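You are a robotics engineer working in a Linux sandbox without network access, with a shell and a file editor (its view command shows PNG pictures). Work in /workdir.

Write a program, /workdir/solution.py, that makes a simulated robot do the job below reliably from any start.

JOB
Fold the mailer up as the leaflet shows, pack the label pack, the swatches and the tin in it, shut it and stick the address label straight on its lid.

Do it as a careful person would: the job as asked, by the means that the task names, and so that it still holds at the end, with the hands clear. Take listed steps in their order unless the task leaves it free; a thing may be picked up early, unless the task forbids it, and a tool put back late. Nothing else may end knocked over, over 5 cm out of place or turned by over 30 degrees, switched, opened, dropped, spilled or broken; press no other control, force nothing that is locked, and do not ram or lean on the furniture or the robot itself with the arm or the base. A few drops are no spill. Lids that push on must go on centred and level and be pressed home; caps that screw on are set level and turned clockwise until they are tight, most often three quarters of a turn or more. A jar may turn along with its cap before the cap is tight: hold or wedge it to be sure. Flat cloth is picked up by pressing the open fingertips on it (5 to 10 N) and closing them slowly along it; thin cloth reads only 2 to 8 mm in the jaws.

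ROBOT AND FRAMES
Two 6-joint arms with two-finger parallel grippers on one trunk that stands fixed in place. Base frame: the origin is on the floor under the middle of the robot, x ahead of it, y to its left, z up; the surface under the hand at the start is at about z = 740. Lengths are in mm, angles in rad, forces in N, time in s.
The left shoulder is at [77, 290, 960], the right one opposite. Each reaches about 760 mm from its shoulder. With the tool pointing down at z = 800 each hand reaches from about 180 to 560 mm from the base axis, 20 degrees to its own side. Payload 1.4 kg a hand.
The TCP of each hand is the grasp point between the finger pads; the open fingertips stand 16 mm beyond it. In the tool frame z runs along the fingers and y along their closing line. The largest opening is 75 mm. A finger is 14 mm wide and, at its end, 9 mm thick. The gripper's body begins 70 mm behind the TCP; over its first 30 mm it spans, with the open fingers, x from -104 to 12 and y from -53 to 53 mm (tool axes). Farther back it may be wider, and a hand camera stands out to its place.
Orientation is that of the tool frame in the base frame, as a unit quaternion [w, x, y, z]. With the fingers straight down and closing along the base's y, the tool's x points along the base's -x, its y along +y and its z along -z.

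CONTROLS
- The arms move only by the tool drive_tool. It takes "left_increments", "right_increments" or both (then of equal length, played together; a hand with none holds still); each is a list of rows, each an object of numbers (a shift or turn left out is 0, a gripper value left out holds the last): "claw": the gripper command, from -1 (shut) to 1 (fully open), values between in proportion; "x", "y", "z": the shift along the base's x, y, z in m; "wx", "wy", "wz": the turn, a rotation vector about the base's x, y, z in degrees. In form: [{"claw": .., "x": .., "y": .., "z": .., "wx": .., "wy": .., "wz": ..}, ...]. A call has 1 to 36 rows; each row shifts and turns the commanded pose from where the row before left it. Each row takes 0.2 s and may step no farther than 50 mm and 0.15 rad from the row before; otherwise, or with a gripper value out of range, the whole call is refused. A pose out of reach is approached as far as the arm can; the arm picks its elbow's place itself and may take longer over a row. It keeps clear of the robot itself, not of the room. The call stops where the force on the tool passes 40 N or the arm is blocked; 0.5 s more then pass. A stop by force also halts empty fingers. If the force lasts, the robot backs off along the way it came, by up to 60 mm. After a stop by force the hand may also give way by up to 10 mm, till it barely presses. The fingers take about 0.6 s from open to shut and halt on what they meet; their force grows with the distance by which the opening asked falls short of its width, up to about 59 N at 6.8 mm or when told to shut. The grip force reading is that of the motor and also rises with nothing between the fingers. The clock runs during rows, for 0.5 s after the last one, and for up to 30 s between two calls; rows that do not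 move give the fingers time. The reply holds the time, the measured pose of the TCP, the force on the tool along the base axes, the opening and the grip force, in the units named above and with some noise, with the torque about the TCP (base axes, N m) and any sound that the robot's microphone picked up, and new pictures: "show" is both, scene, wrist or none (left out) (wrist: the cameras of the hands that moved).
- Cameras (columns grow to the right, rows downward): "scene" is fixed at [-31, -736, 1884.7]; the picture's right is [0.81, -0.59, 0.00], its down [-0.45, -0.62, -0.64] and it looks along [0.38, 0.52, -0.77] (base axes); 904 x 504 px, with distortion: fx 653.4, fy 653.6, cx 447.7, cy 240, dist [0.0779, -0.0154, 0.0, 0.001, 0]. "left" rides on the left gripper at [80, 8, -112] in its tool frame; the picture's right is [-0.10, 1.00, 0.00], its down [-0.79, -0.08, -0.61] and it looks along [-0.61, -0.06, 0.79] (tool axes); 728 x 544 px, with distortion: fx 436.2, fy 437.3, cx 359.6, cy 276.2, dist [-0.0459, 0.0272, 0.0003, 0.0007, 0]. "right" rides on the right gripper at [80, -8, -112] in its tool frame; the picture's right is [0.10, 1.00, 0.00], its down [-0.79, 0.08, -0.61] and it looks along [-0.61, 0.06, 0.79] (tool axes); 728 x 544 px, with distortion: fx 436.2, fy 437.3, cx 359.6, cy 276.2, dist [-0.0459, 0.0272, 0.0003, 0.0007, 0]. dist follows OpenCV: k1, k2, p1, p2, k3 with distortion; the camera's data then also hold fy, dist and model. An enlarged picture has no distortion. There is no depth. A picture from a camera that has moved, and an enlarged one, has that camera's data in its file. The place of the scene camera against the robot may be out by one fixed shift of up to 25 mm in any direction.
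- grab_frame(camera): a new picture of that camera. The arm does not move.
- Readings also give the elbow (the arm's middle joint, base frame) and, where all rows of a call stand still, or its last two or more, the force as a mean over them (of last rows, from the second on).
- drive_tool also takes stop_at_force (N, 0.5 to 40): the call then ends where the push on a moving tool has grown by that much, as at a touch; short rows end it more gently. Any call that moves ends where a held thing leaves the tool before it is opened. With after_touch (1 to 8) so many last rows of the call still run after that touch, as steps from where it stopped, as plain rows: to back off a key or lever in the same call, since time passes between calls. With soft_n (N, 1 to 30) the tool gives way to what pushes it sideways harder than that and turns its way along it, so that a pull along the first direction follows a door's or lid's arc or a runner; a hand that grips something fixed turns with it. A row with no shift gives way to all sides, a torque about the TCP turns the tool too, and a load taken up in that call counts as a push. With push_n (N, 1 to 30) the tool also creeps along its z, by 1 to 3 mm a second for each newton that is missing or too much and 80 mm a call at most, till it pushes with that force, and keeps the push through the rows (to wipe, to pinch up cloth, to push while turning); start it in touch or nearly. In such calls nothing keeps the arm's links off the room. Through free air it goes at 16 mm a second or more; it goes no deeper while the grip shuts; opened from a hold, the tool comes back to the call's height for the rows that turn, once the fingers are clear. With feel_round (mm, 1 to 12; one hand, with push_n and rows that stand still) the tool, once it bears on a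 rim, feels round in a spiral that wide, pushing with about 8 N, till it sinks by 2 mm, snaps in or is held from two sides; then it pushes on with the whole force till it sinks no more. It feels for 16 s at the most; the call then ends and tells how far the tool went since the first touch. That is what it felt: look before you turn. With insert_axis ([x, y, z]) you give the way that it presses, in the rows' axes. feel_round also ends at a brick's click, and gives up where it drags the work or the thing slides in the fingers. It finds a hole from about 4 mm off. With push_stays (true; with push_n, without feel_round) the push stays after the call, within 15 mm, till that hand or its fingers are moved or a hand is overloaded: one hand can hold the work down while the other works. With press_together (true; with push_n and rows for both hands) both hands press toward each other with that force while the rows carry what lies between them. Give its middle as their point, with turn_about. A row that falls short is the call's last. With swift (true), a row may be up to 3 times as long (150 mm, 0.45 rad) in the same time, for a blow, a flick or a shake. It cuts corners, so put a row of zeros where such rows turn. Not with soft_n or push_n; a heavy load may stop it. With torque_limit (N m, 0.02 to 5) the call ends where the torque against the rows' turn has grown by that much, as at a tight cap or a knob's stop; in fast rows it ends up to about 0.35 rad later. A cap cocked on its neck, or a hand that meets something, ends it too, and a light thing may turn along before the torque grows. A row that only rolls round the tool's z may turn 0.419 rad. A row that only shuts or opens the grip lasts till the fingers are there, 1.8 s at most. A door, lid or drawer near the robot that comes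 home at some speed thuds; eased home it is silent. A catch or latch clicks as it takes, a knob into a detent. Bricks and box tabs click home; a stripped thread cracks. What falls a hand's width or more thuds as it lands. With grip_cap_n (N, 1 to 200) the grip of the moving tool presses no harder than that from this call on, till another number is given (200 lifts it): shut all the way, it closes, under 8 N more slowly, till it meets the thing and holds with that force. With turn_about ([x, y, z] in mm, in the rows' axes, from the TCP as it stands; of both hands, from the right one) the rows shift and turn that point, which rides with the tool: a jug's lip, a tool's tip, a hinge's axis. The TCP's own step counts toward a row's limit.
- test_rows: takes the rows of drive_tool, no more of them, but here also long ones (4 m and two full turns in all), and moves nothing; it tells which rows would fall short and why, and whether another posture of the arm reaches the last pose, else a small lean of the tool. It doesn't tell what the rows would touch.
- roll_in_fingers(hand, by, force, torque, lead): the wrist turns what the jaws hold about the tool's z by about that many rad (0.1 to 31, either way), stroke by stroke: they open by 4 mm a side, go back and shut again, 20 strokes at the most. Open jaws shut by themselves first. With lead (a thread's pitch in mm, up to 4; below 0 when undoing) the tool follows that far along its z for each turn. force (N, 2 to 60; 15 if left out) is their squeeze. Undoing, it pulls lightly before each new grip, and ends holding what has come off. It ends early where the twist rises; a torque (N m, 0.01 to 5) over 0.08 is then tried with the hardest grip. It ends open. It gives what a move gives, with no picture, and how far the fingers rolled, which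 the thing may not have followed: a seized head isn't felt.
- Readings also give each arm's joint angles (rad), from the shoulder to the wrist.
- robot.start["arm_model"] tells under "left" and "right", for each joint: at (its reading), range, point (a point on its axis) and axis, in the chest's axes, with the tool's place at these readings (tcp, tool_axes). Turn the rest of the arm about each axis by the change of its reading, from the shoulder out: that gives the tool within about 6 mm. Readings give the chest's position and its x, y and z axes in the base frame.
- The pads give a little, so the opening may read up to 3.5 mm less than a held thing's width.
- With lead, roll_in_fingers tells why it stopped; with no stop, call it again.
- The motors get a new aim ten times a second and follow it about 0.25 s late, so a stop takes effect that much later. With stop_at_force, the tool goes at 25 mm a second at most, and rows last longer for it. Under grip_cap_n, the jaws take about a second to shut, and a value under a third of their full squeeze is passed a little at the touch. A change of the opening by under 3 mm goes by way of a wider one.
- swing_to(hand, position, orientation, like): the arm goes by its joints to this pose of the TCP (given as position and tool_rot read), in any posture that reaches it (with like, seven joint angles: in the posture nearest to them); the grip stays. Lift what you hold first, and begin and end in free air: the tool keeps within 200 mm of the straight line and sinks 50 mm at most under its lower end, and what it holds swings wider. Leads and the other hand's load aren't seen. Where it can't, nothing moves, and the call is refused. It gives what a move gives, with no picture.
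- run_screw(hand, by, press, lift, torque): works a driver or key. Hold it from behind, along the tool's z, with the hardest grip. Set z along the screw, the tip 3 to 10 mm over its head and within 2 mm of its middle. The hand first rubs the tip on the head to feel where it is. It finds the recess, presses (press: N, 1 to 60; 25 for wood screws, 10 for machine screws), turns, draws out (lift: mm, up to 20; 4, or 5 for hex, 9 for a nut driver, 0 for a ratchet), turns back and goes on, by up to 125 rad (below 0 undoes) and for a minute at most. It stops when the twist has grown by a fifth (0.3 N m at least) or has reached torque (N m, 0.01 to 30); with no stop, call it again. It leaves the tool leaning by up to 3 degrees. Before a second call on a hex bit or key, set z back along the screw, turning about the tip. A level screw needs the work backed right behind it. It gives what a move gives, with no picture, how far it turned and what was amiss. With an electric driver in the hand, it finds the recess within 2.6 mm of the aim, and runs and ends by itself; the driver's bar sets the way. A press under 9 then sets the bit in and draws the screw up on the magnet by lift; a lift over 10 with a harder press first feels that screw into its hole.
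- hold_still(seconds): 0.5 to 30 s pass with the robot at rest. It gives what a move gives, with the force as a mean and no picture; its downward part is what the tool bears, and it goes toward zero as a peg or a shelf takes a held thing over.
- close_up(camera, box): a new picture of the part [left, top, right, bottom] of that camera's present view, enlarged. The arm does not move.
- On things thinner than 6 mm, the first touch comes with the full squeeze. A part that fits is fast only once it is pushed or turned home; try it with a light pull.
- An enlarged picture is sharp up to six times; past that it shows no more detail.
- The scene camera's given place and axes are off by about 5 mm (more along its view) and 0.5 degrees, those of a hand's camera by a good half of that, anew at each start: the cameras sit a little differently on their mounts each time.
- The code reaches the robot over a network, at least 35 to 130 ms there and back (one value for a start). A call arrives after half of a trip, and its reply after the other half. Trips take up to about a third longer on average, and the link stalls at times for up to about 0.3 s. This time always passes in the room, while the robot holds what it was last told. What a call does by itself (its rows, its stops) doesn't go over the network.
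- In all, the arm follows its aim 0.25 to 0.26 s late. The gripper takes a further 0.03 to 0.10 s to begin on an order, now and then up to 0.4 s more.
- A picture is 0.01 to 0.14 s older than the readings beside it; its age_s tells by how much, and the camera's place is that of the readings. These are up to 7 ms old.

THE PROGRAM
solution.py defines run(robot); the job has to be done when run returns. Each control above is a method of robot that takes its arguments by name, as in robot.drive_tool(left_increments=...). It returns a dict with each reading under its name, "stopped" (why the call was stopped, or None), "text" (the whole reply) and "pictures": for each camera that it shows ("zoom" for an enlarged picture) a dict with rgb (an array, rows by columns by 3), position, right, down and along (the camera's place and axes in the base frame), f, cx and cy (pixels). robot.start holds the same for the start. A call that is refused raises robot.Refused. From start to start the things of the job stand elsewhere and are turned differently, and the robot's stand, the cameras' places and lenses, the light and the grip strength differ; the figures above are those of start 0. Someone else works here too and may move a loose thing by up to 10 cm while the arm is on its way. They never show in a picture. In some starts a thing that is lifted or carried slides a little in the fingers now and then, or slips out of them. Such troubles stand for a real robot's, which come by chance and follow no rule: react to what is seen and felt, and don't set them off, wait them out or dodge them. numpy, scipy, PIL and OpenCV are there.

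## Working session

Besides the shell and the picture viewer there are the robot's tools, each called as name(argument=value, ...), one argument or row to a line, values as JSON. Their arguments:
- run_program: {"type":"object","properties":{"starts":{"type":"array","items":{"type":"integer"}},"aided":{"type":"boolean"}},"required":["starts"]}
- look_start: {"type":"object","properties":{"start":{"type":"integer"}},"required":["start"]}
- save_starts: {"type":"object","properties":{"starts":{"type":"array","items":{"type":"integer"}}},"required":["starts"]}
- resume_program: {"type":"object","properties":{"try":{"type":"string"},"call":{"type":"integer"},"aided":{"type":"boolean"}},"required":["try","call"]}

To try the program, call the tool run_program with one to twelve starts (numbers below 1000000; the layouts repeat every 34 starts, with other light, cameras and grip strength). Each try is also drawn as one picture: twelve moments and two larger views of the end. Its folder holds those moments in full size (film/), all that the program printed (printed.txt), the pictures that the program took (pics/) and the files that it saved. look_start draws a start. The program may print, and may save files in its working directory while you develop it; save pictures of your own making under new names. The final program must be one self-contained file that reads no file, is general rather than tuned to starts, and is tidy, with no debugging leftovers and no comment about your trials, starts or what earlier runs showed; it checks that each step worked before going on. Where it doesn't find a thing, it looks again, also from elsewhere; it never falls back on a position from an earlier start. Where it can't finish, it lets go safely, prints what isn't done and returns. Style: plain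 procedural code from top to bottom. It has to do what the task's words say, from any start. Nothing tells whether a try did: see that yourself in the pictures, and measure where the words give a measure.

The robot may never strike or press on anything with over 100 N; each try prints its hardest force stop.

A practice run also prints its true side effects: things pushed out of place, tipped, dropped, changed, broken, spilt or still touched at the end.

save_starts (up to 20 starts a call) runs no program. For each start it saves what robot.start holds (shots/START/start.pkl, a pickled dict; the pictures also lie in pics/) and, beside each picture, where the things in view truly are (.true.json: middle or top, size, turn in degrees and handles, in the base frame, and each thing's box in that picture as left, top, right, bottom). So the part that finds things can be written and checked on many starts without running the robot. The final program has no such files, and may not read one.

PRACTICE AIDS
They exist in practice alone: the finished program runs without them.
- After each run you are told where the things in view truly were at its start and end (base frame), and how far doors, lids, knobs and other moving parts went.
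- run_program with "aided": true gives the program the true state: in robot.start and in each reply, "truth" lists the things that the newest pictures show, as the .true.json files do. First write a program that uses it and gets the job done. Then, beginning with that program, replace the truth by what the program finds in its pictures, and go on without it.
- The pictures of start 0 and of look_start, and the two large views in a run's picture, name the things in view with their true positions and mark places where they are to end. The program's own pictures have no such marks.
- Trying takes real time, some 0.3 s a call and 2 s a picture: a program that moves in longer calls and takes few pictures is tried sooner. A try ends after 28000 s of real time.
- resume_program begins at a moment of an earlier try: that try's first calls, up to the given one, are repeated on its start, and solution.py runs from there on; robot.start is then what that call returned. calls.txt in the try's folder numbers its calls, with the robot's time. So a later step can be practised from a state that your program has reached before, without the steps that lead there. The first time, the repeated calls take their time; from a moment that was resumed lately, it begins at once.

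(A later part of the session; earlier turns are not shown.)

run_program(
  starts=[212,213,214,215,216,217,218,219,220,221],
)

```text
start 212: the program ran to its end; ended at 1166 s after 624 calls; force stops 0; side effects: none; picture: runs/104_start212/film.png
truly, at the start (base frame, mm): mailer middle [421.0, -64.0, 741.0], turned -151.0 degrees; label pack middle [375.0, 299.0, 748.0], turned -24.0 degrees; mailer inside top [423.0, -68.0, 743.0], turned -151.0 degrees; swatches middle [365.0, 408.0, 748.0], turned 129.0 degrees; tin middle [386.0, -478.0, 748.0], turned -133.0 degrees; address label middle [575.0, -426.0, 815.0], turned -95.0 degrees; mailer right back ear middle [358.0, -201.0, 741.0], turned to 0.0 degrees (shut 90.0, open 0.0); mailer right front ear middle [272.0, -45.0, 741.0], turned to -0.0 degrees (shut 90.0, open 0.0); mailer right wall top middle [277.0, -144.0, 741.0], turned to 0.0 degrees (shut 90.0, open 0.0); mailer right lid wing middle [412.0, -275.0, 741.0], turned to 0.0 degrees (shut 90.0, open 0.0); mailer right inner wall middle [247.0, -161.0, 741.0], turned to 0.0 degrees (shut 90.0, open 0.0); mailer right outer wall middle [307.0, -127.0, 741.0], turned to -0.0 degrees (shut 90.0, open 0.0); mailer front wall middle [377.0, 15.0, 741.0], turned to 0.0 degrees (shut 90.0, open 0.0); mailer back wall middle [465.0, -143.0, 741.0], turned to -0.0 degrees (shut 90.0, open 0.0); mailer lid middle [508.0, -221.0, 741.0], turned to -0.0 degrees (shut 90.0, open 0.0); mailer left front ear middle [484.0, 73.0, 741.0], turned to -0.0 degrees (shut 90.0, open 0.0)
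truly, at the end (base frame, mm): mailer middle [428.0, -13.0, 741.0], turned -76.0 degrees; address label middle [440.0, -29.0, 804.0], turned -77.0 degrees; mailer right wall top middle [451.0, -106.0, 805.0], turned to 81.0 degrees (shut 90.0, open 0.0); mailer right front ear middle [418.0, -113.0, 772.0], turned to 89.5 degrees (shut 90.0, open 0.0); mailer left wall top middle [405.0, 79.0, 805.0], turned to 77.9 degrees (shut 90.0, open 0.0); mailer right outer wall middle [451.0, -109.0, 773.0], turned to 89.6 degrees (shut 90.0, open 0.0); mailer right inner wall middle [450.0, -102.0, 775.0], turned to 98.3 degrees (shut 90.0, open 0.0); mailer left outer wall middle [404.0, 83.0, 773.0], turned to 89.7 degrees (shut 90.0, open 0.0); mailer left inner wall middle [406.0, 76.0, 775.0], turned to 102.1 degrees (shut 90.0, open 0.0); mailer left back ear middle [440.0, 88.0, 774.0], turned to 89.5 degrees (shut 90.0, open 0.0); mailer front wall middle [370.0, -27.0, 773.0], turned to 89.3 degrees (shut 90.0, open 0.0); mailer tuck flap middle [377.0, -25.0, 772.0], turned to 81.8 degrees (shut 90.0, open 0.0); mailer lid middle [436.0, -11.0, 802.0], turned to 98.2 degrees (shut 90.0, open 0.0); label feeder middle [605.0, -429.0, 777.0], turned -95.0 degrees; mailer back wall middle [488.0, 2.0, 773.0], turned to 84.0 degrees (shut 90.0, open 0.0); leaflet middle [706.0, 201.0, 873.0], turned -73.0 degrees
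truly, parts that move: mailer right back ear turns from 90 (shut) to 0 (open) degrees: 0 at the start, 0 to 172 on the way, 89.5 at the end; mailer right front ear turns from 90 (shut) to 0 (open) degrees: -0 at the start, -66.4 to 172 on the way, 89.5 at the end; mailer right wall top turns from 90 (shut) to 0 (open) degrees: 0 at the start, 0 to 83.7 on the way, 81 at the end; mailer right lid wing turns from 90 (shut) to 0 (open) degrees: 0 at the start, -2.1 to 98.2 on the way, 89 at the end; mailer right inner wall turns from 90 (shut) to 0 (open) degrees: 0 at the start, -0.2 to 131.2 on the way, 98.3 at the end; mailer right outer wall turns from 90 (shut) to 0 (open) degrees: -0 at the start, -0.2 to 90.6 on the way, 89.6 at the end; mailer front wall turns from 90 (shut) to 0 (open) degrees: 0 at the start, 0 to 157.7 on the way, 89.3 at the end; mailer back wall turns from 90 (shut) to 0 (open) degrees: -0 at the start, -0.1 to 92.3 on the way, 84 at the end
The mailer is folded, packed, shut and labelled.

start 213: the program ran to its end; ended at 1492 s after 833 calls; force stops 2, the hardest at 40 N; side effects: none; picture: runs/104_start213/film.png
truly, at the start (base frame, mm): mailer middle [429.0, 28.0, 741.0], turned 112.0 degrees; label pack middle [492.0, 328.0, 748.0], turned 41.0 degrees; mailer inside top [425.0, 27.0, 743.0], turned 112.0 degrees; swatches middle [393.0, 389.0, 748.0], turned 68.0 degrees; tin middle [267.0, -252.0, 748.0], turned -166.0 degrees; address label middle [394.0, -382.0, 815.0], turned -94.0 degrees; mailer left lid wing middle [305.0, -142.0, 741.0], turned to 0.0 degrees (shut 90.0, open 0.0); mailer left back ear middle [393.0, -118.0, 741.0], turned to 0.0 degrees (shut 90.0, open 0.0); mailer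 lid middle [263.0, -40.0, 741.0], turned to -0.0 degrees (shut 90.0, open 0.0); mailer back wall middle [345.0, -6.0, 741.0], turned to -0.0 degrees (shut 90.0, open 0.0); mailer tuck flap middle [185.0, -73.0, 741.0], turned to -0.0 degrees (shut 90.0, open 0.0); mailer left outer wall middle [479.0, -92.0, 741.0], turned to -0.0 degrees (shut 90.0, open 0.0); mailer right back ear middle [300.0, 106.0, 741.0], turned to 0.0 degrees (shut 90.0, open 0.0); mailer right lid wing middle [221.0, 61.0, 741.0], turned to 0.0 degrees (shut 90.0, open 0.0); mailer left wall top middle [492.0, -124.0, 741.0], turned to 0.0 degrees (shut 90.0, open 0.0); mailer left inner wall middle [505.0, -156.0, 741.0], turned to 0.0 degrees (shut 90.0, open 0.0)
truly, at the end (base frame, mm): mailer middle [439.0, -15.0, 741.0], turned -74.0 degrees; swatches middle [450.0, -16.0, 751.0], turned 16.0 degrees; address label middle [374.0, -520.0, 740.0], turned 46.0 degrees; label feeder middle [425.0, -384.0, 777.0], turned -94.0 degrees; mailer left wall top middle [414.0, 77.0, 805.0], turned to 81.1 degrees (shut 90.0, open 0.0); mailer right wall top middle [465.0, -107.0, 805.0], turned to 80.4 degrees (shut 90.0, open 0.0); mailer right front ear middle [434.0, -115.0, 772.0], turned to 89.5 degrees (shut 90.0, open 0.0); mailer left lid wing middle [421.0, 71.0, 789.0], turned to 88.7 degrees (shut 90.0, open 0.0); mailer left outer wall middle [413.0, 80.0, 773.0], turned to 89.6 degrees (shut 90.0, open 0.0); mailer right lid wing middle [468.0, -98.0, 789.0], turned to 88.4 degrees (shut 90.0, open 0.0); mailer right outer wall middle [466.0, -110.0, 773.0], turned to 89.6 degrees (shut 90.0, open 0.0); mailer left inner wall middle [415.0, 73.0, 775.0], turned to 98.3 degrees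 (shut 90.0, open 0.0); mailer left back ear middle [448.0, 86.0, 774.0], turned to 89.7 degrees (shut 90.0, open 0.0); mailer right inner wall middle [464.0, -103.0, 775.0], turned to 99.4 degrees (shut 90.0, open 0.0); mailer tuck flap middle [390.0, -29.0, 793.0], turned to 89.3 degrees (shut 90.0, open 0.0); mailer front wall middle [382.0, -31.0, 773.0], turned to 89.5 degrees (shut 90.0, open 0.0)
truly, parts that move: mailer left lid wing turns from 90 (shut) to 0 (open) degrees: 0 at the start, -3.1 to 90.1 on the way, 88.7 at the end; mailer left back ear turns from 90 (shut) to 0 (open) degrees: 0 at the start, 0 to 172 on the way, 89.7 at the end; mailer lid turns from 90 (shut) to 0 (open) degrees: -0 at the start, -8.7 to 98.6 on the way, 88.2 at the end; mailer back wall turns from 90 (shut) to 0 (open) degrees: -0 at the start, -0.1 to 92.3 on the way, 83.6 at the end; mailer tuck flap turns from 90 (shut) to 0 (open) degrees: -0 at the start, -0 to 155.9 on the way, 89.3 at the end; mailer left outer wall turns from 90 (shut) to 0 (open) degrees: -0 at the start, -0.2 to 90.5 on the way, 89.6 at the end; mailer right back ear turns from 90 (shut) to 0 (open) degrees: 0 at the start, 0 to 172 on the way, 89.6 at the end; mailer right lid wing turns from 90 (shut) to 0 (open) degrees: 0 at the start, -3 to 89.2 on the way, 88.4 at the end
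Trouble: the arm was stopped: stopped in row 3 (right hand): the force on the tool passed its limit at 40 N (the readings are from after the stop); the commanded pose is now the measured one.
Trouble: the address label could not be made out.
Trouble: the address label could not be made out.
Trouble: the address label could not be made out.
Giving up: could not lay the address label on the lid. Not done: stick the address label on.

start 214: the program ran to its end; ended at 1312 s after 767 calls; force stops 0; side effects: none; picture: runs/104_start214/film.png
truly, at the start (base frame, mm): mailer middle [293.0, -72.0, 741.0], turned -99.0 degrees; label pack middle [514.0, 242.0, 748.0], turned 31.0 degrees; mailer inside top [297.0, -73.0, 743.0], turned -99.0 degrees; swatches middle [457.0, 159.0, 748.0], turned -9.0 degrees; tin middle [560.0, -284.0, 748.0], turned 165.0 degrees; address label middle [506.0, -445.0, 815.0], turned -80.0 degrees; mailer left wall top middle [320.0, 90.0, 741.0], turned to 0.0 degrees (shut 90.0, open 0.0); mailer left outer wall middle [314.0, 56.0, 741.0], turned to -0.0 degrees (shut 90.0, open 0.0); mailer right back ear middle [362.0, -206.0, 741.0], turned to 0.0 degrees (shut 90.0, open 0.0); mailer left inner wall middle [325.0, 124.0, 741.0], turned to 0.0 degrees (shut 90.0, open 0.0); mailer right outer wall middle [272.0, -201.0, 741.0], turned to -0.0 degrees (shut 90.0, open 0.0); mailer left back ear middle [401.0, 33.0, 741.0], turned to 0.0 degrees (shut 90.0, open 0.0); mailer right wall top middle [267.0, -235.0, 741.0], turned to 0.0 degrees (shut 90.0, open 0.0); mailer left front ear middle [225.0, 62.0, 741.0], turned to -0.0 degrees (shut 90.0, open 0.0); mailer back wall middle [383.0, -87.0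, 741.0], turned to -0.0 degrees (shut 90.0, open 0.0); mailer right lid wing middle [453.0, -210.0, 741.0], turned to 0.0 degrees (shut 90.0, open 0.0)
truly, at the end (base frame, mm): mailer middle [442.0, -13.0, 741.0], turned -77.0 degrees; address label middle [447.0, -35.0, 804.0], turned -78.0 degrees; mailer left wall top middle [420.0, 80.0, 805.0], turned to 80.6 degrees (shut 90.0, open 0.0); mailer right wall top middle [463.0, -106.0, 805.0], turned to 76.9 degrees (shut 90.0, open 0.0); mailer right front ear middle [431.0, -113.0, 772.0], turned to 89.5 degrees (shut 90.0, open 0.0); mailer left outer wall middle [420.0, 83.0, 773.0], turned to 89.6 degrees (shut 90.0, open 0.0); mailer right outer wall middle [464.0, -109.0, 773.0], turned to 89.8 degrees (shut 90.0, open 0.0); mailer left inner wall middle [421.0, 76.0, 775.0], turned to 98.6 degrees (shut 90.0, open 0.0); mailer right inner wall middle [463.0, -103.0, 775.0], turned to 103.3 degrees (shut 90.0, open 0.0); label feeder middle [536.0, -440.0, 777.0], turned -80.0 degrees; mailer front wall middle [384.0, -26.0, 773.0], turned to 89.4 degrees (shut 90.0, open 0.0); mailer tuck flap middle [388.0, -25.0, 772.0], turned to 85.4 degrees (shut 90.0, open 0.0); mailer lid middle [445.0, -12.0, 802.0], turned to 93.9 degrees (shut 90.0, open 0.0); mailer back wall middle [500.0, 0.0, 773.0], turned to 88.4 degrees (shut 90.0, open 0.0); leaflet middle [761.0, 244.0, 873.0], turned -90.0 degrees
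truly, parts that move: mailer left wall top turns from 90 (shut) to 0 (open) degrees: 0 at the start, -1 to 84.5 on the way, 80.6 at the end; mailer left outer wall turns from 90 (shut) to 0 (open) degrees: -0 at the start, -0.1 to 90.5 on the way, 89.6 at the end; mailer right back ear turns from 90 (shut) to 0 (open) degrees: 0 at the start, 0 to 172 on the way, 89.5 at the end; mailer left inner wall turns from 90 (shut) to 0 (open) degrees: 0 at the start, -0.3 to 128.4 on the way, 98.6 at the end; mailer right outer wall turns from 90 (shut) to 0 (open) degrees: -0 at the start, -0.2 to 90.5 on the way, 89.8 at the end; mailer left back ear turns from 90 (shut) to 0 (open) degrees: 0 at the start, 0 to 169.4 on the way, 89.5 at the end; mailer right wall top turns from 90 (shut) to 0 (open) degrees: 0 at the start, -0.9 to 83.6 on the way, 76.9 at the end; mailer left front ear turns from 90 (shut) to 0 (open) degrees: -0 at the start, -53.8 to 172 on the way, 89.5 at the end
The mailer is folded, packed, shut and labelled.

start 215: the program ran to its end; ended at 1157 s after 627 calls; force stops 1, the hardest at 40 N; side effects: none; picture: runs/104_start215/film.png
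truly, at the start (base frame, mm): mailer middle [441.0, -57.0, 741.0], turned -83.0 degrees; label pack middle [423.0, 314.0, 748.0], turned 87.0 degrees; mailer inside top [445.0, -57.0, 743.0], turned -83.0 degrees; swatches middle [578.0, 320.0, 748.0], turned -114.0 degrees; tin middle [422.0, -369.0, 748.0], turned 1.0 degrees; address label middle [692.0, -259.0, 815.0], turned -72.0 degrees; mailer left front ear middle [338.0, 53.0, 741.0], turned to -0.0 degrees (shut 90.0, open 0.0); mailer left inner wall middle [418.0, 140.0, 741.0], turned to 0.0 degrees (shut 90.0, open 0.0); mailer left wall top middle [422.0, 106.0, 741.0], turned to 0.0 degrees (shut 90.0, open 0.0); mailer left outer wall middle [426.0, 72.0, 741.0], turned to -0.0 degrees (shut 90.0, open 0.0); mailer front wall middle [352.0, -68.0, 741.0], turned to -0.0 degrees (shut 90.0, open 0.0); mailer right front ear middle [367.0, -188.0, 741.0], turned to -0.0 degrees (shut 90.0, open 0.0); mailer right outer wall middle [457.0, -186.0, 741.0], turned to -0.0 degrees (shut 90.0, open 0.0); mailer right wall top middle [461.0, -221.0, 741.0], turned to 0.0 degrees (shut 90.0, open 0.0); mailer left back ear middle [515.0, 74.0, 741.0], turned to 0.0 degrees (shut 90.0, open 0.0); mailer right inner wall middle [465.0, -255.0, 741.0], turned to 0.0 degrees (shut 90.0, open 0.0)
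truly, at the end (base frame, mm): mailer middle [388.0, 28.0, 741.0], turned -96.0 degrees; label pack middle [394.0, 52.0, 751.0], turned -6.0 degrees; address label middle [692.0, -259.0, 815.0], turned -72.0 degrees; mailer left wall top middle [398.0, 122.0, 805.0], turned to 81.0 degrees (shut 90.0, open 0.0); mailer left lid wing middle [400.0, 114.0, 791.0], turned to 88.8 degrees (shut 90.0, open 0.0); mailer left outer wall middle [398.0, 126.0, 773.0], turned to 89.6 degrees (shut 90.0, open 0.0); mailer left inner wall middle [398.0, 118.0, 775.0], turned to 98.2 degrees (shut 90.0, open 0.0); mailer right wall top middle [379.0, -67.0, 805.0], turned to 79.4 degrees (shut 90.0, open 0.0); mailer right lid wing middle [382.0, -60.0, 791.0], turned to 88.0 degrees (shut 90.0, open 0.0); mailer right outer wall middle [378.0, -70.0, 773.0], turned to 89.7 degrees (shut 90.0, open 0.0); mailer right inner wall middle [379.0, -64.0, 775.0], turned to 100.8 degrees (shut 90.0, open 0.0); mailer tuck flap middle [336.0, 33.0, 796.0], turned to 92.8 degrees (shut 90.0, open 0.0); mailer lid middle [395.0, 27.0, 814.0], turned to 84.5 degrees (shut 90.0, open 0.0); mailer front wall middle [329.0, 34.0, 773.0], turned to 89.6 degrees (shut 90.0, open 0.0); mailer back wall middle [449.0, 21.0, 773.0], turned to 85.7 degrees (shut 90.0, open 0.0); label feeder middle [721.0, -249.0, 777.0], turned -72.0 degrees
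truly, parts that move: mailer left front ear turns from 90 (shut) to 0 (open) degrees: -0 at the start, -62.1 to 171.8 on the way, 89.5 at the end; mailer left inner wall turns from 90 (shut) to 0 (open) degrees: 0 at the start, -0.5 to 128.8 on the way, 98.2 at the end; mailer left wall top turns from 90 (shut) to 0 (open) degrees: 0 at the start, -0.1 to 81.7 on the way, 81 at the end; mailer left outer wall turns from 90 (shut) to 0 (open) degrees: -0 at the start, -0.6 to 90.4 on the way, 89.6 at the end; mailer front wall turns from 90 (shut) to 0 (open) degrees: -0 at the start, -0 to 156.3 on the way, 89.6 at the end; mailer right front ear turns from 90 (shut) to 0 (open) degrees: -0 at the start, -56.3 to 169.7 on the way, 89.5 at the end; mailer right outer wall turns from 90 (shut) to 0 (open) degrees: -0 at the start, -0.1 to 90.5 on the way, 89.7 at the end; mailer right wall top turns from 90 (shut) to 0 (open) degrees: 0 at the start, -0.5 to 81.8 on the way, 79.4 at the end
Trouble: the right hand cannot reach [ 486. -189.  982.].
Giving up: could not shut the lid. Not done: shut it, stick the address label on.

start 216: the program ran to its end; ended at 1257 s after 699 calls; force stops 0; side effects: none; picture: runs/104_start216/film.png
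truly, at the start (base frame, mm): mailer middle [469.0, -168.0, 741.0], turned 42.0 degrees; label pack middle [487.0, 153.0, 748.0], turned 107.0 degrees; mailer inside top [466.0, -165.0, 743.0], turned 42.0 degrees; swatches middle [380.0, 249.0, 748.0], turned -143.0 degrees; tin middle [466.0, -524.0, 748.0], turned -5.0 degrees; address label middle [640.0, -390.0, 815.0], turned -70.0 degrees; mailer left wall top middle [347.0, -279.0, 741.0], turned to -0.0 degrees (shut 90.0, open 0.0); mailer left outer wall middle [373.0, -256.0, 741.0], turned to -0.0 degrees (shut 90.0, open 0.0); mailer left inner wall middle [322.0, -302.0, 741.0], turned to 0.0 degrees (shut 90.0, open 0.0); mailer left front ear middle [439.0, -316.0, 741.0], turned to -0.0 degrees (shut 90.0, open 0.0); mailer tuck flap middle [291.0, 27.0, 741.0], turned to -0.0 degrees (shut 90.0, open 0.0); mailer left back ear middle [319.0, -184.0, 741.0], turned to 0.0 degrees (shut 90.0, open 0.0); mailer lid middle [348.0, -36.0, 741.0], turned to -0.0 degrees (shut 90.0, open 0.0); mailer front wall middle [530.0, -235.0, 741.0], turned to 0.0 degrees (shut 90.0, open 0.0); mailer left lid wing middle [266.0, -109.0, 741.0], turned to 0.0 degrees (shut 90.0, open 0.0); mailer right lid wing middle [429.0, 39.0, 741.0], turned to 0.0 degrees (shut 90.0, open 0.0)
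truly, at the end (base frame, mm): mailer middle [430.0, -21.0, 741.0], turned -76.0 degrees; address label middle [437.0, -40.0, 804.0], turned -76.0 degrees; mailer right wall top middle [454.0, -113.0, 805.0], turned to 78.7 degrees (shut 90.0, open 0.0); mailer left wall top middle [407.0, 71.0, 805.0], turned to 77.1 degrees (shut 90.0, open 0.0); mailer right outer wall middle [455.0, -116.0, 773.0], turned to 89.7 degrees (shut 90.0, open 0.0); mailer right inner wall middle [453.0, -110.0, 775.0], turned to 101.6 degrees (shut 90.0, open 0.0); mailer left outer wall middle [406.0, 74.0, 773.0], turned to 89.7 degrees (shut 90.0, open 0.0); mailer left inner wall middle [408.0, 68.0, 775.0], turned to 102.3 degrees (shut 90.0, open 0.0); mailer front wall middle [373.0, -36.0, 773.0], turned to 89.6 degrees (shut 90.0, open 0.0); mailer tuck flap middle [377.0, -35.0, 772.0], turned to 89.5 degrees (shut 90.0, open 0.0); mailer lid middle [431.0, -21.0, 802.0], turned to 91.5 degrees (shut 90.0, open 0.0); mailer back wall middle [487.0, -6.0, 773.0], turned to 90.8 degrees (shut 90.0, open 0.0); label feeder middle [668.0, -380.0, 777.0], turned -70.0 degrees; leaflet middle [759.0, 249.0, 873.0], turned -90.0 degrees
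truly, parts that move: mailer left wall top turns from 90 (shut) to 0 (open) degrees: -0 at the start, -0 to 81.5 on the way, 77.1 at the end; mailer left outer wall turns from 90 (shut) to 0 (open) degrees: -0 at the start, -0.1 to 90.5 on the way, 89.7 at the end; mailer left inner wall turns from 90 (shut) to 0 (open) degrees: 0 at the start, -0.3 to 130.2 on the way, 102.3 at the end; mailer left front ear turns from 90 (shut) to 0 (open) degrees: -0 at the start, -51.6 to 170.4 on the way, 89.5 at the end; mailer tuck flap turns from 90 (shut) to 0 (open) degrees: -0 at the start, -0.1 to 154.7 on the way, 89.5 at the end; mailer left back ear turns from 90 (shut) to 0 (open) degrees: 0 at the start, 0 to 172 on the way, 89.5 at the end; mailer lid turns from 90 (shut) to 0 (open) degrees: -0 at the start, -11.5 to 98 on the way, 91.5 at the end; mailer front wall turns from 90 (shut) to 0 (open) degrees: 0 at the start, 0 to 155 on the way, 89.6 at the end
The mailer is folded, packed, shut and labelled.

start 217: the program ran to its end; ended at 1250 s after 700 calls; force stops 1, the hardest at 40 N; side effects: none; picture: runs/104_start217/film.png
truly, at the start (base frame, mm): mailer middle [475.0, 42.0, 741.0], turned 99.0 degrees; label pack middle [368.0, 338.0, 748.0], turned 8.0 degrees; mailer inside top [471.0, 42.0, 743.0], turned 99.0 degrees; swatches middle [490.0, 406.0, 748.0], turned 56.0 degrees; tin middle [364.0, -236.0, 748.0], turned -159.0 degrees; address label middle [497.0, -323.0, 815.0], turned -114.0 degrees; mailer left lid wing middle [315.0, -96.0, 741.0], turned to 0.0 degrees (shut 90.0, open 0.0); mailer right back ear middle [367.0, 147.0, 741.0], turned to 0.0 degrees (shut 90.0, open 0.0); mailer left back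 ear middle [406.0, -92.0, 741.0], turned to 0.0 degrees (shut 90.0, open 0.0); mailer right lid wing middle [279.0, 122.0, 741.0], turned to 0.0 degrees (shut 90.0, open 0.0); mailer right outer wall middle [454.0, 171.0, 741.0], turned to -0.0 degrees (shut 90.0, open 0.0); mailer right wall top middle [448.0, 205.0, 741.0], turned to 0.0 degrees (shut 90.0, open 0.0); mailer right inner wall middle [442.0, 239.0, 741.0], turned to 0.0 degrees (shut 90.0, open 0.0); mailer lid middle [297.0, 13.0, 741.0], turned to -0.0 degrees (shut 90.0, open 0.0); mailer back wall middle [385.0, 28.0, 741.0], turned to -0.0 degrees (shut 90.0, open 0.0); mailer tuck flap middle [213.0, 0.0, 741.0], turned to -0.0 degrees (shut 90.0, open 0.0)
truly, at the end (base frame, mm): mailer middle [426.0, -23.0, 741.0], turned -76.0 degrees; address label middle [429.0, -40.0, 804.0], turned -77.0 degrees; mailer right wall top middle [449.0, -115.0, 805.0], turned to 78.9 degrees (shut 90.0, open 0.0); label feeder middle [525.0, -335.0, 777.0], turned -114.0 degrees; mailer left wall top middle [404.0, 70.0, 805.0], turned to 78.5 degrees (shut 90.0, open 0.0); mailer right outer wall middle [450.0, -118.0, 773.0], turned to 89.7 degrees (shut 90.0, open 0.0); mailer right inner wall middle [448.0, -112.0, 775.0], turned to 101.4 degrees (shut 90.0, open 0.0); mailer left outer wall middle [403.0, 73.0, 773.0], turned to 89.7 degrees (shut 90.0, open 0.0); mailer left inner wall middle [405.0, 66.0, 775.0], turned to 101.2 degrees (shut 90.0, open 0.0); mailer front wall middle [369.0, -36.0, 773.0], turned to 90.1 degrees (shut 90.0, open 0.0); mailer tuck flap middle [372.0, -36.0, 772.0], turned to 87.6 degrees (shut 90.0, open 0.0); mailer lid middle [428.0, -22.0, 802.0], turned to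 91.9 degrees (shut 90.0, open 0.0); mailer back wall middle [484.0, -9.0, 773.0], turned to 90.4 degrees (shut 90.0, open 0.0)
truly, parts that move: mailer left lid wing turns from 90 (shut) to 0 (open) degrees: 0 at the start, -3 to 89.2 on the way, 88.6 at the end; mailer right back ear turns from 90 (shut) to 0 (open) degrees: 0 at the start, 0 to 172 on the way, 89.5 at the end; mailer left back ear turns from 90 (shut) to 0 (open) degrees: 0 at the start, 0 to 172 on the way, 89.5 at the end; mailer right lid wing turns from 90 (shut) to 0 (open) degrees: 0 at the start, -3.5 to 89.3 on the way, 87.9 at the end; mailer right outer wall turns from 90 (shut) to 0 (open) degrees: -0 at the start, -0.2 to 90.5 on the way, 89.7 at the end; mailer right wall top turns from 90 (shut) to 0 (open) degrees: 0 at the start, 0 to 84.4 on the way, 78.9 at the end; mailer right inner wall turns from 90 (shut) to 0 (open) degrees: 0 at the start, 0 to 133.5 on the way, 101.4 at the end; mailer lid turns from 90 (shut) to 0 (open) degrees: -0 at the start, -10.8 to 98.5 on the way, 91.9 at the end
The mailer is folded, packed, shut and labelled.

start 218: the program ran to its end; ended at 1294 s after 692 calls; force stops 1, the hardest at 40 N; side effects: none; picture: runs/104_start218/film.png
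truly, at the start (base frame, mm): mailer middle [562.0, -14.0, 741.0], turned 99.0 degrees; label pack middle [472.0, 347.0, 748.0], turned -95.0 degrees; mailer inside top [558.0, -15.0, 743.0], turned 99.0 degrees; swatches middle [386.0, 224.0, 748.0], turned -103.0 degrees; tin middle [359.0, -366.0, 748.0], turned 155.0 degrees; address label middle [536.0, -475.0, 815.0], turned -71.0 degrees; mailer tuck flap middle [300.0, -53.0, 741.0], turned to -0.0 degrees (shut 90.0, open 0.0); mailer left lid wing middle [400.0, -150.0, 741.0], turned to 0.0 degrees (shut 90.0, open 0.0); mailer right lid wing middle [368.0, 68.0, 741.0], turned to 0.0 degrees (shut 90.0, open 0.0); mailer lid middle [385.0, -41.0, 741.0], turned to -0.0 degrees (shut 90.0, open 0.0); mailer left back ear middle [492.0, -147.0, 741.0], turned to 0.0 degrees (shut 90.0, open 0.0); mailer right back ear middle [456.0, 92.0, 741.0], turned to 0.0 degrees (shut 90.0, open 0.0); mailer back wall middle [472.0, -28.0, 741.0], turned to -0.0 degrees (shut 90.0, open 0.0); mailer left outer wall middle [581.0, -143.0, 741.0], turned to -0.0 degrees (shut 90.0, open 0.0); mailer left wall top middle [586.0, -177.0, 741.0], turned to 0.0 degrees (shut 90.0, open 0.0); mailer right wall top middle [538.0, 149.0, 741.0], turned to 0.0 degrees (shut 90.0, open 0.0)
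truly, at the end (base frame, mm): mailer middle [428.0, -12.0, 741.0], turned -75.0 degrees; address label middle [433.0, -34.0, 804.0], turned -76.0 degrees; mailer right wall top middle [452.0, -104.0, 805.0], turned to 77.8 degrees (shut 90.0, open 0.0); mailer left wall top middle [404.0, 80.0, 805.0], turned to 79.0 degrees (shut 90.0, open 0.0); mailer right outer wall middle [453.0, -107.0, 773.0], turned to 89.7 degrees (shut 90.0, open 0.0); mailer right inner wall middle [451.0, -101.0, 775.0], turned to 102.4 degrees (shut 90.0, open 0.0); mailer left outer wall middle [403.0, 83.0, 773.0], turned to 89.7 degrees (shut 90.0, open 0.0); mailer left inner wall middle [405.0, 77.0, 775.0], turned to 101.0 degrees (shut 90.0, open 0.0); mailer front wall middle [370.0, -27.0, 773.0], turned to 89.4 degrees (shut 90.0, open 0.0); mailer tuck flap middle [375.0, -26.0, 772.0], turned to 89.4 degrees (shut 90.0, open 0.0); mailer lid middle [429.0, -12.0, 802.0], turned to 92.2 degrees (shut 90.0, open 0.0); label feeder middle [565.0, -465.0, 777.0], turned -70.0 degrees; mailer back wall middle [485.0, 3.0, 773.0], turned to 90.1 degrees (shut 90.0, open 0.0)
truly, parts that move: mailer tuck flap turns from 90 (shut) to 0 (open) degrees: -0 at the start, -0 to 156 on the way, 89.4 at the end; mailer left lid wing turns from 90 (shut) to 0 (open) degrees: 0 at the start, -3.6 to 89 on the way, 88.3 at the end; mailer right lid wing turns from 90 (shut) to 0 (open) degrees: 0 at the start, -2.6 to 90.7 on the way, 87.9 at the end; mailer lid turns from 90 (shut) to 0 (open) degrees: -0 at the start, -9 to 98.4 on the way, 92.2 at the end; mailer left back ear turns from 90 (shut) to 0 (open) degrees: 0 at the start, 0 to 172 on the way, 89.5 at the end; mailer right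 back ear turns from 90 (shut) to 0 (open) degrees: 0 at the start, 0 to 172 on the way, 89.5 at the end; mailer back wall turns from 90 (shut) to 0 (open) degrees: -0 at the start, -0 to 92.3 on the way, 90.1 at the end; mailer left outer wall turns from 90 (shut) to 0 (open) degrees: -0 at the start, -0.2 to 90.5 on the way, 89.7 at the end
Trouble: the arm was stopped: stopped in row 4 (left hand): the force on the tool passed its limit at 40 N (the readings are from after the stop); the commanded pose is now the measured one.
The mailer is folded, packed, shut and labelled.

start 219: the program ran to its end; ended at 1292 s after 701 calls; force stops 0; side effects: none; picture: runs/104_start219/film.png
truly, at the start (base frame, mm): mailer middle [349.0, -44.0, 741.0], turned -92.0 degrees; label pack middle [494.0, 234.0, 748.0], turned -57.0 degrees; mailer inside top [353.0, -44.0, 743.0], turned -92.0 degrees; swatches middle [361.0, 282.0, 748.0], turned 52.0 degrees; tin middle [700.0, -181.0, 748.0], turned 118.0 degrees; address label middle [644.0, -356.0, 815.0], turned -96.0 degrees; mailer left front ear middle [264.0, 81.0, 741.0], turned to -0.0 degrees (shut 90.0, open 0.0); mailer left outer wall middle [354.0, 86.0, 741.0], turned to -0.0 degrees (shut 90.0, open 0.0); mailer left wall top middle [355.0, 121.0, 741.0], turned to 0.0 degrees (shut 90.0, open 0.0); mailer left inner wall middle [356.0, 155.0, 741.0], turned to 0.0 degrees (shut 90.0, open 0.0); mailer front wall middle [259.0, -40.0, 741.0], turned to -0.0 degrees (shut 90.0, open 0.0); mailer left back ear middle [443.0, 74.0, 741.0], turned to 0.0 degrees (shut 90.0, open 0.0); mailer right inner wall middle [342.0, -243.0, 741.0], turned to 0.0 degrees (shut 90.0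, open 0.0); mailer back wall middle [440.0, -47.0, 741.0], turned to -0.0 degrees (shut 90.0, open 0.0); mailer right front ear middle [256.0, -162.0, 741.0], turned to -0.0 degrees (shut 90.0, open 0.0); mailer right wall top middle [343.0, -208.0, 741.0], turned to 0.0 degrees (shut 90.0, open 0.0)
truly, at the end (base frame, mm): mailer middle [421.0, -16.0, 741.0], turned -75.0 degrees; address label middle [433.0, -32.0, 804.0], turned -76.0 degrees; mailer right wall top middle [446.0, -108.0, 805.0], turned to 81.4 degrees (shut 90.0, open 0.0); mailer right front ear middle [415.0, -117.0, 771.0], turned to 89.5 degrees (shut 90.0, open 0.0); mailer left wall top middle [395.0, 75.0, 805.0], turned to 78.2 degrees (shut 90.0, open 0.0); mailer right outer wall middle [447.0, -111.0, 773.0], turned to 89.6 degrees (shut 90.0, open 0.0); mailer right inner wall middle [445.0, -104.0, 775.0], turned to 97.8 degrees (shut 90.0, open 0.0); mailer right lid wing middle [449.0, -99.0, 779.0], turned to 89.0 degrees (shut 90.0, open 0.0); mailer left outer wall middle [395.0, 79.0, 773.0], turned to 89.7 degrees (shut 90.0, open 0.0); mailer left inner wall middle [396.0, 72.0, 775.0], turned to 101.5 degrees (shut 90.0, open 0.0); mailer front wall middle [364.0, -32.0, 773.0], turned to 90.5 degrees (shut 90.0, open 0.0); mailer tuck flap middle [368.0, -31.0, 772.0], turned to 83.9 degrees (shut 90.0, open 0.0); mailer lid middle [425.0, -15.0, 802.0], turned to 95.2 degrees (shut 90.0, open 0.0); mailer back wall middle [479.0, 0.0, 773.0], turned to 87.0 degrees (shut 90.0, open 0.0); label feeder middle [674.0, -359.0, 777.0], turned -96.0 degrees; leaflet middle [752.0, 260.0, 873.0], turned -92.0 degrees
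truly, parts that move: mailer left front ear turns from 90 (shut) to 0 (open) degrees: -0 at the start, -54.4 to 172 on the way, 89.5 at the end; mailer left outer wall turns from 90 (shut) to 0 (open) degrees: -0 at the start, -0.1 to 90.5 on the way, 89.7 at the end; mailer left wall top turns from 90 (shut) to 0 (open) degrees: 0 at the start, 0 to 82.8 on the way, 78.2 at the end; mailer left inner wall turns from 90 (shut) to 0 (open) degrees: 0 at the start, -0.4 to 129.7 on the way, 101.5 at the end; mailer front wall turns from 90 (shut) to 0 (open) degrees: -0 at the start, -0 to 155.7 on the way, 90.5 at the end; mailer left back ear turns from 90 (shut) to 0 (open) degrees: 0 at the start, 0 to 172 on the way, 89.5 at the end; mailer right inner wall turns from 90 (shut) to 0 (open) degrees: 0 at the start, -0.3 to 135.5 on the way, 97.8 at the end; mailer back wall turns from 90 (shut) to 0 (open) degrees: -0 at the start, -0.1 to 92.3 on the way, 87 at the end
The mailer is folded, packed, shut and labelled.

start 220: the program ran to its end; ended at 1226 s after 663 calls; force stops 0; side effects: none; picture: runs/104_start220/film.png
truly, at the start (base frame, mm): mailer middle [443.0, -51.0, 741.0], turned -108.0 degrees; label pack middle [632.0, 241.0, 748.0], turned 166.0 degrees; mailer inside top [447.0, -52.0, 743.0], turned -108.0 degrees; swatches middle [427.0, 273.0, 748.0], turned 85.0 degrees; tin middle [677.0, -335.0, 748.0], turned 93.0 degrees; address label middle [446.0, -418.0, 815.0], turned -73.0 degrees; mailer right wall top middle [392.0, -208.0, 741.0], turned to 0.0 degrees (shut 90.0, open 0.0); mailer right front ear middle [321.0, -139.0, 741.0], turned to -0.0 degrees (shut 90.0, open 0.0); mailer right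 outer wall middle [403.0, -175.0, 741.0], turned to -0.0 degrees (shut 90.0, open 0.0); mailer right inner wall middle [381.0, -240.0, 741.0], turned to 0.0 degrees (shut 90.0, open 0.0); mailer left front ear middle [395.0, 92.0, 741.0], turned to -0.0 degrees (shut 90.0, open 0.0); mailer front wall middle [357.0, -23.0, 741.0], turned to 0.0 degrees (shut 90.0, open 0.0); mailer right back ear middle [490.0, -194.0, 741.0], turned to 0.0 degrees (shut 90.0, open 0.0); mailer left outer wall middle [483.0, 73.0, 741.0], turned to -0.0 degrees (shut 90.0, open 0.0); mailer left wall top middle [494.0, 106.0, 741.0], turned to 0.0 degrees (shut 90.0, open 0.0); mailer left inner wall middle [504.0, 138.0, 741.0], turned to 0.0 degrees (shut 90.0, open 0.0)
truly, at the end (base frame, mm): mailer middle [434.0, -13.0, 741.0], turned -77.0 degrees; address label middle [450.0, -29.0, 804.0], turned -78.0 degrees; label feeder middle [475.0, -409.0, 777.0], turned -73.0 degrees; mailer right wall top middle [454.0, -105.0, 805.0], turned to 76.9 degrees (shut 90.0, open 0.0); mailer right front ear middle [422.0, -113.0, 772.0], turned to 89.5 degrees (shut 90.0, open 0.0); mailer left wall top middle [413.0, 80.0, 805.0], turned to 77.9 degrees (shut 90.0, open 0.0); mailer right outer wall middle [455.0, -109.0, 773.0], turned to 89.7 degrees (shut 90.0, open 0.0); mailer right inner wall middle [454.0, -102.0, 775.0], turned to 103.3 degrees (shut 90.0, open 0.0); mailer left outer wall middle [412.0, 84.0, 773.0], turned to 89.7 degrees (shut 90.0, open 0.0); mailer left inner wall middle [414.0, 77.0, 775.0], turned to 101.8 degrees (shut 90.0, open 0.0); mailer left back ear middle [447.0, 88.0, 774.0], turned to 89.5 degrees (shut 90.0, open 0.0); mailer front wall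 middle [375.0, -25.0, 773.0], turned to 89.2 degrees (shut 90.0, open 0.0); mailer tuck flap middle [383.0, -24.0, 772.0], turned to 84.9 degrees (shut 90.0, open 0.0); mailer lid middle [440.0, -11.0, 802.0], turned to 97.2 degrees (shut 90.0, open 0.0); mailer back wall middle [494.0, 1.0, 773.0], turned to 85.0 degrees (shut 90.0, open 0.0)
truly, parts that move: mailer right wall top turns from 90 (shut) to 0 (open) degrees: 0 at the start, -0.6 to 83.7 on the way, 76.9 at the end; mailer right front ear turns from 90 (shut) to 0 (open) degrees: -0 at the start, -63.3 to 170.9 on the way, 89.5 at the end; mailer right outer wall turns from 90 (shut) to 0 (open) degrees: -0 at the start, -0.5 to 90.5 on the way, 89.7 at the end; mailer right inner wall turns from 90 (shut) to 0 (open) degrees: 0 at the start, -0.2 to 134 on the way, 103.3 at the end; mailer left front ear turns from 90 (shut) to 0 (open) degrees: -0 at the start, -57 to 171.9 on the way, 89.5 at the end; mailer front wall turns from 90 (shut) to 0 (open) degrees: 0 at the start, 0 to 156.6 on the way, 89.2 at the end; mailer right back ear turns from 90 (shut) to 0 (open) degrees: 0 at the start, 0 to 172 on the way, 89.6 at the end; mailer left outer wall turns from 90 (shut) to 0 (open) degrees: -0 at the start, -0.2 to 90.4 on the way, 89.7 at the end
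The mailer is folded, packed, shut and labelled.

start 221: the program ran to its end; ended at 1274 s after 698 calls; force stops 0; side effects: none; picture: runs/104_start221/film.png
truly, at the start (base frame, mm): mailer middle [459.0, 16.0, 741.0], turned 55.0 degrees; label pack middle [425.0, 398.0, 748.0], turned -42.0 degrees; mailer inside top [456.0, 18.0, 743.0], turned 55.0 degrees; swatches middle [306.0, 317.0, 748.0], turned -153.0 degrees; tin middle [406.0, -273.0, 748.0], turned -79.0 degrees; address label middle [642.0, -398.0, 815.0], turned -62.0 degrees; mailer lid middle [312.0, 118.0, 741.0], turned to -0.0 degrees (shut 90.0, open 0.0); mailer tuck flap middle [241.0, 166.0, 741.0], turned to -0.0 degrees (shut 90.0, open 0.0); mailer back wall middle [385.0, 68.0, 741.0], turned to -0.0 degrees (shut 90.0, open 0.0); mailer right lid wing middle [374.0, 209.0, 741.0], turned to 0.0 degrees (shut 90.0, open 0.0); mailer left lid wing middle [248.0, 28.0, 741.0], turned to 0.0 degrees (shut 90.0, open 0.0); mailer left back ear middle [317.0, -33.0, 741.0], turned to 0.0 degrees (shut 90.0, open 0.0); mailer right back ear middle [455.0, 166.0, 741.0], turned to 0.0 degrees (shut 90.0, open 0.0); mailer left inner wall middle [346.0, -148.0, 741.0], turned to 0.0 degrees (shut 90.0, open 0.0); mailer left wall top middle [366.0, -120.0, 741.0], turned to 0.0 degrees (shut 90.0, open 0.0); mailer left outer wall middle [386.0, -91.0, 741.0], turned to -0.0 degrees (shut 90.0, open 0.0)
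truly, at the end (base frame, mm): mailer middle [422.0, -21.0, 741.0], turned -74.0 degrees; address label middle [432.0, -43.0, 804.0], turned -74.0 degrees; mailer right wall top middle [449.0, -112.0, 805.0], turned to 77.9 degrees (shut 90.0, open 0.0); mailer left wall top middle [396.0, 70.0, 805.0], turned to 77.3 degrees (shut 90.0, open 0.0); mailer right outer wall middle [450.0, -116.0, 773.0], turned to 89.7 degrees (shut 90.0, open 0.0); mailer right inner wall middle [448.0, -109.0, 775.0], turned to 102.4 degrees (shut 90.0, open 0.0); mailer left outer wall middle [395.0, 73.0, 773.0], turned to 89.7 degrees (shut 90.0, open 0.0); mailer left inner wall middle [397.0, 67.0, 775.0], turned to 102.2 degrees (shut 90.0, open 0.0); mailer front wall middle [365.0, -38.0, 773.0], turned to 89.3 degrees (shut 90.0, open 0.0); mailer tuck flap middle [370.0, -36.0, 772.0], turned to 92.8 degrees (shut 90.0, open 0.0); mailer lid middle [423.0, -21.0, 802.0], turned to 91.1 degrees (shut 90.0, open 0.0); mailer back wall middle [478.0, -5.0, 773.0], turned to 91.2 degrees (shut 90.0, open 0.0); label feeder middle [669.0, -384.0, 777.0], turned -62.0 degrees
truly, parts that move: mailer lid turns from 90 (shut) to 0 (open) degrees: -0 at the start, -9.9 to 98.4 on the way, 91.1 at the end; mailer tuck flap turns from 90 (shut) to 0 (open) degrees: -0 at the start, -0.2 to 157 on the way, 92.8 at the end; mailer back wall turns from 90 (shut) to 0 (open) degrees: -0 at the start, -0.2 to 92.3 on the way, 91.2 at the end; mailer right lid wing turns from 90 (shut) to 0 (open) degrees: 0 at the start, -2.9 to 89.7 on the way, 87.9 at the end; mailer left lid wing turns from 90 (shut) to 0 (open) degrees: 0 at the start, -2.8 to 89.7 on the way, 88.8 at the end;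 mailer left back ear turns from 90 (shut) to 0 (open) degrees: 0 at the start, 0 to 172 on the way, 89.5 at the end; mailer right back ear turns from 90 (shut) to 0 (open) degrees: 0 at the start, 0 to 172 on the way, 89.6 at the end; mailer left inner wall turns from 90 (shut) to 0 (open) degrees: 0 at the start, -0.3 to 128.9 on the way, 102.2 at the end
The mailer is folded, packed, shut and labelled.
```

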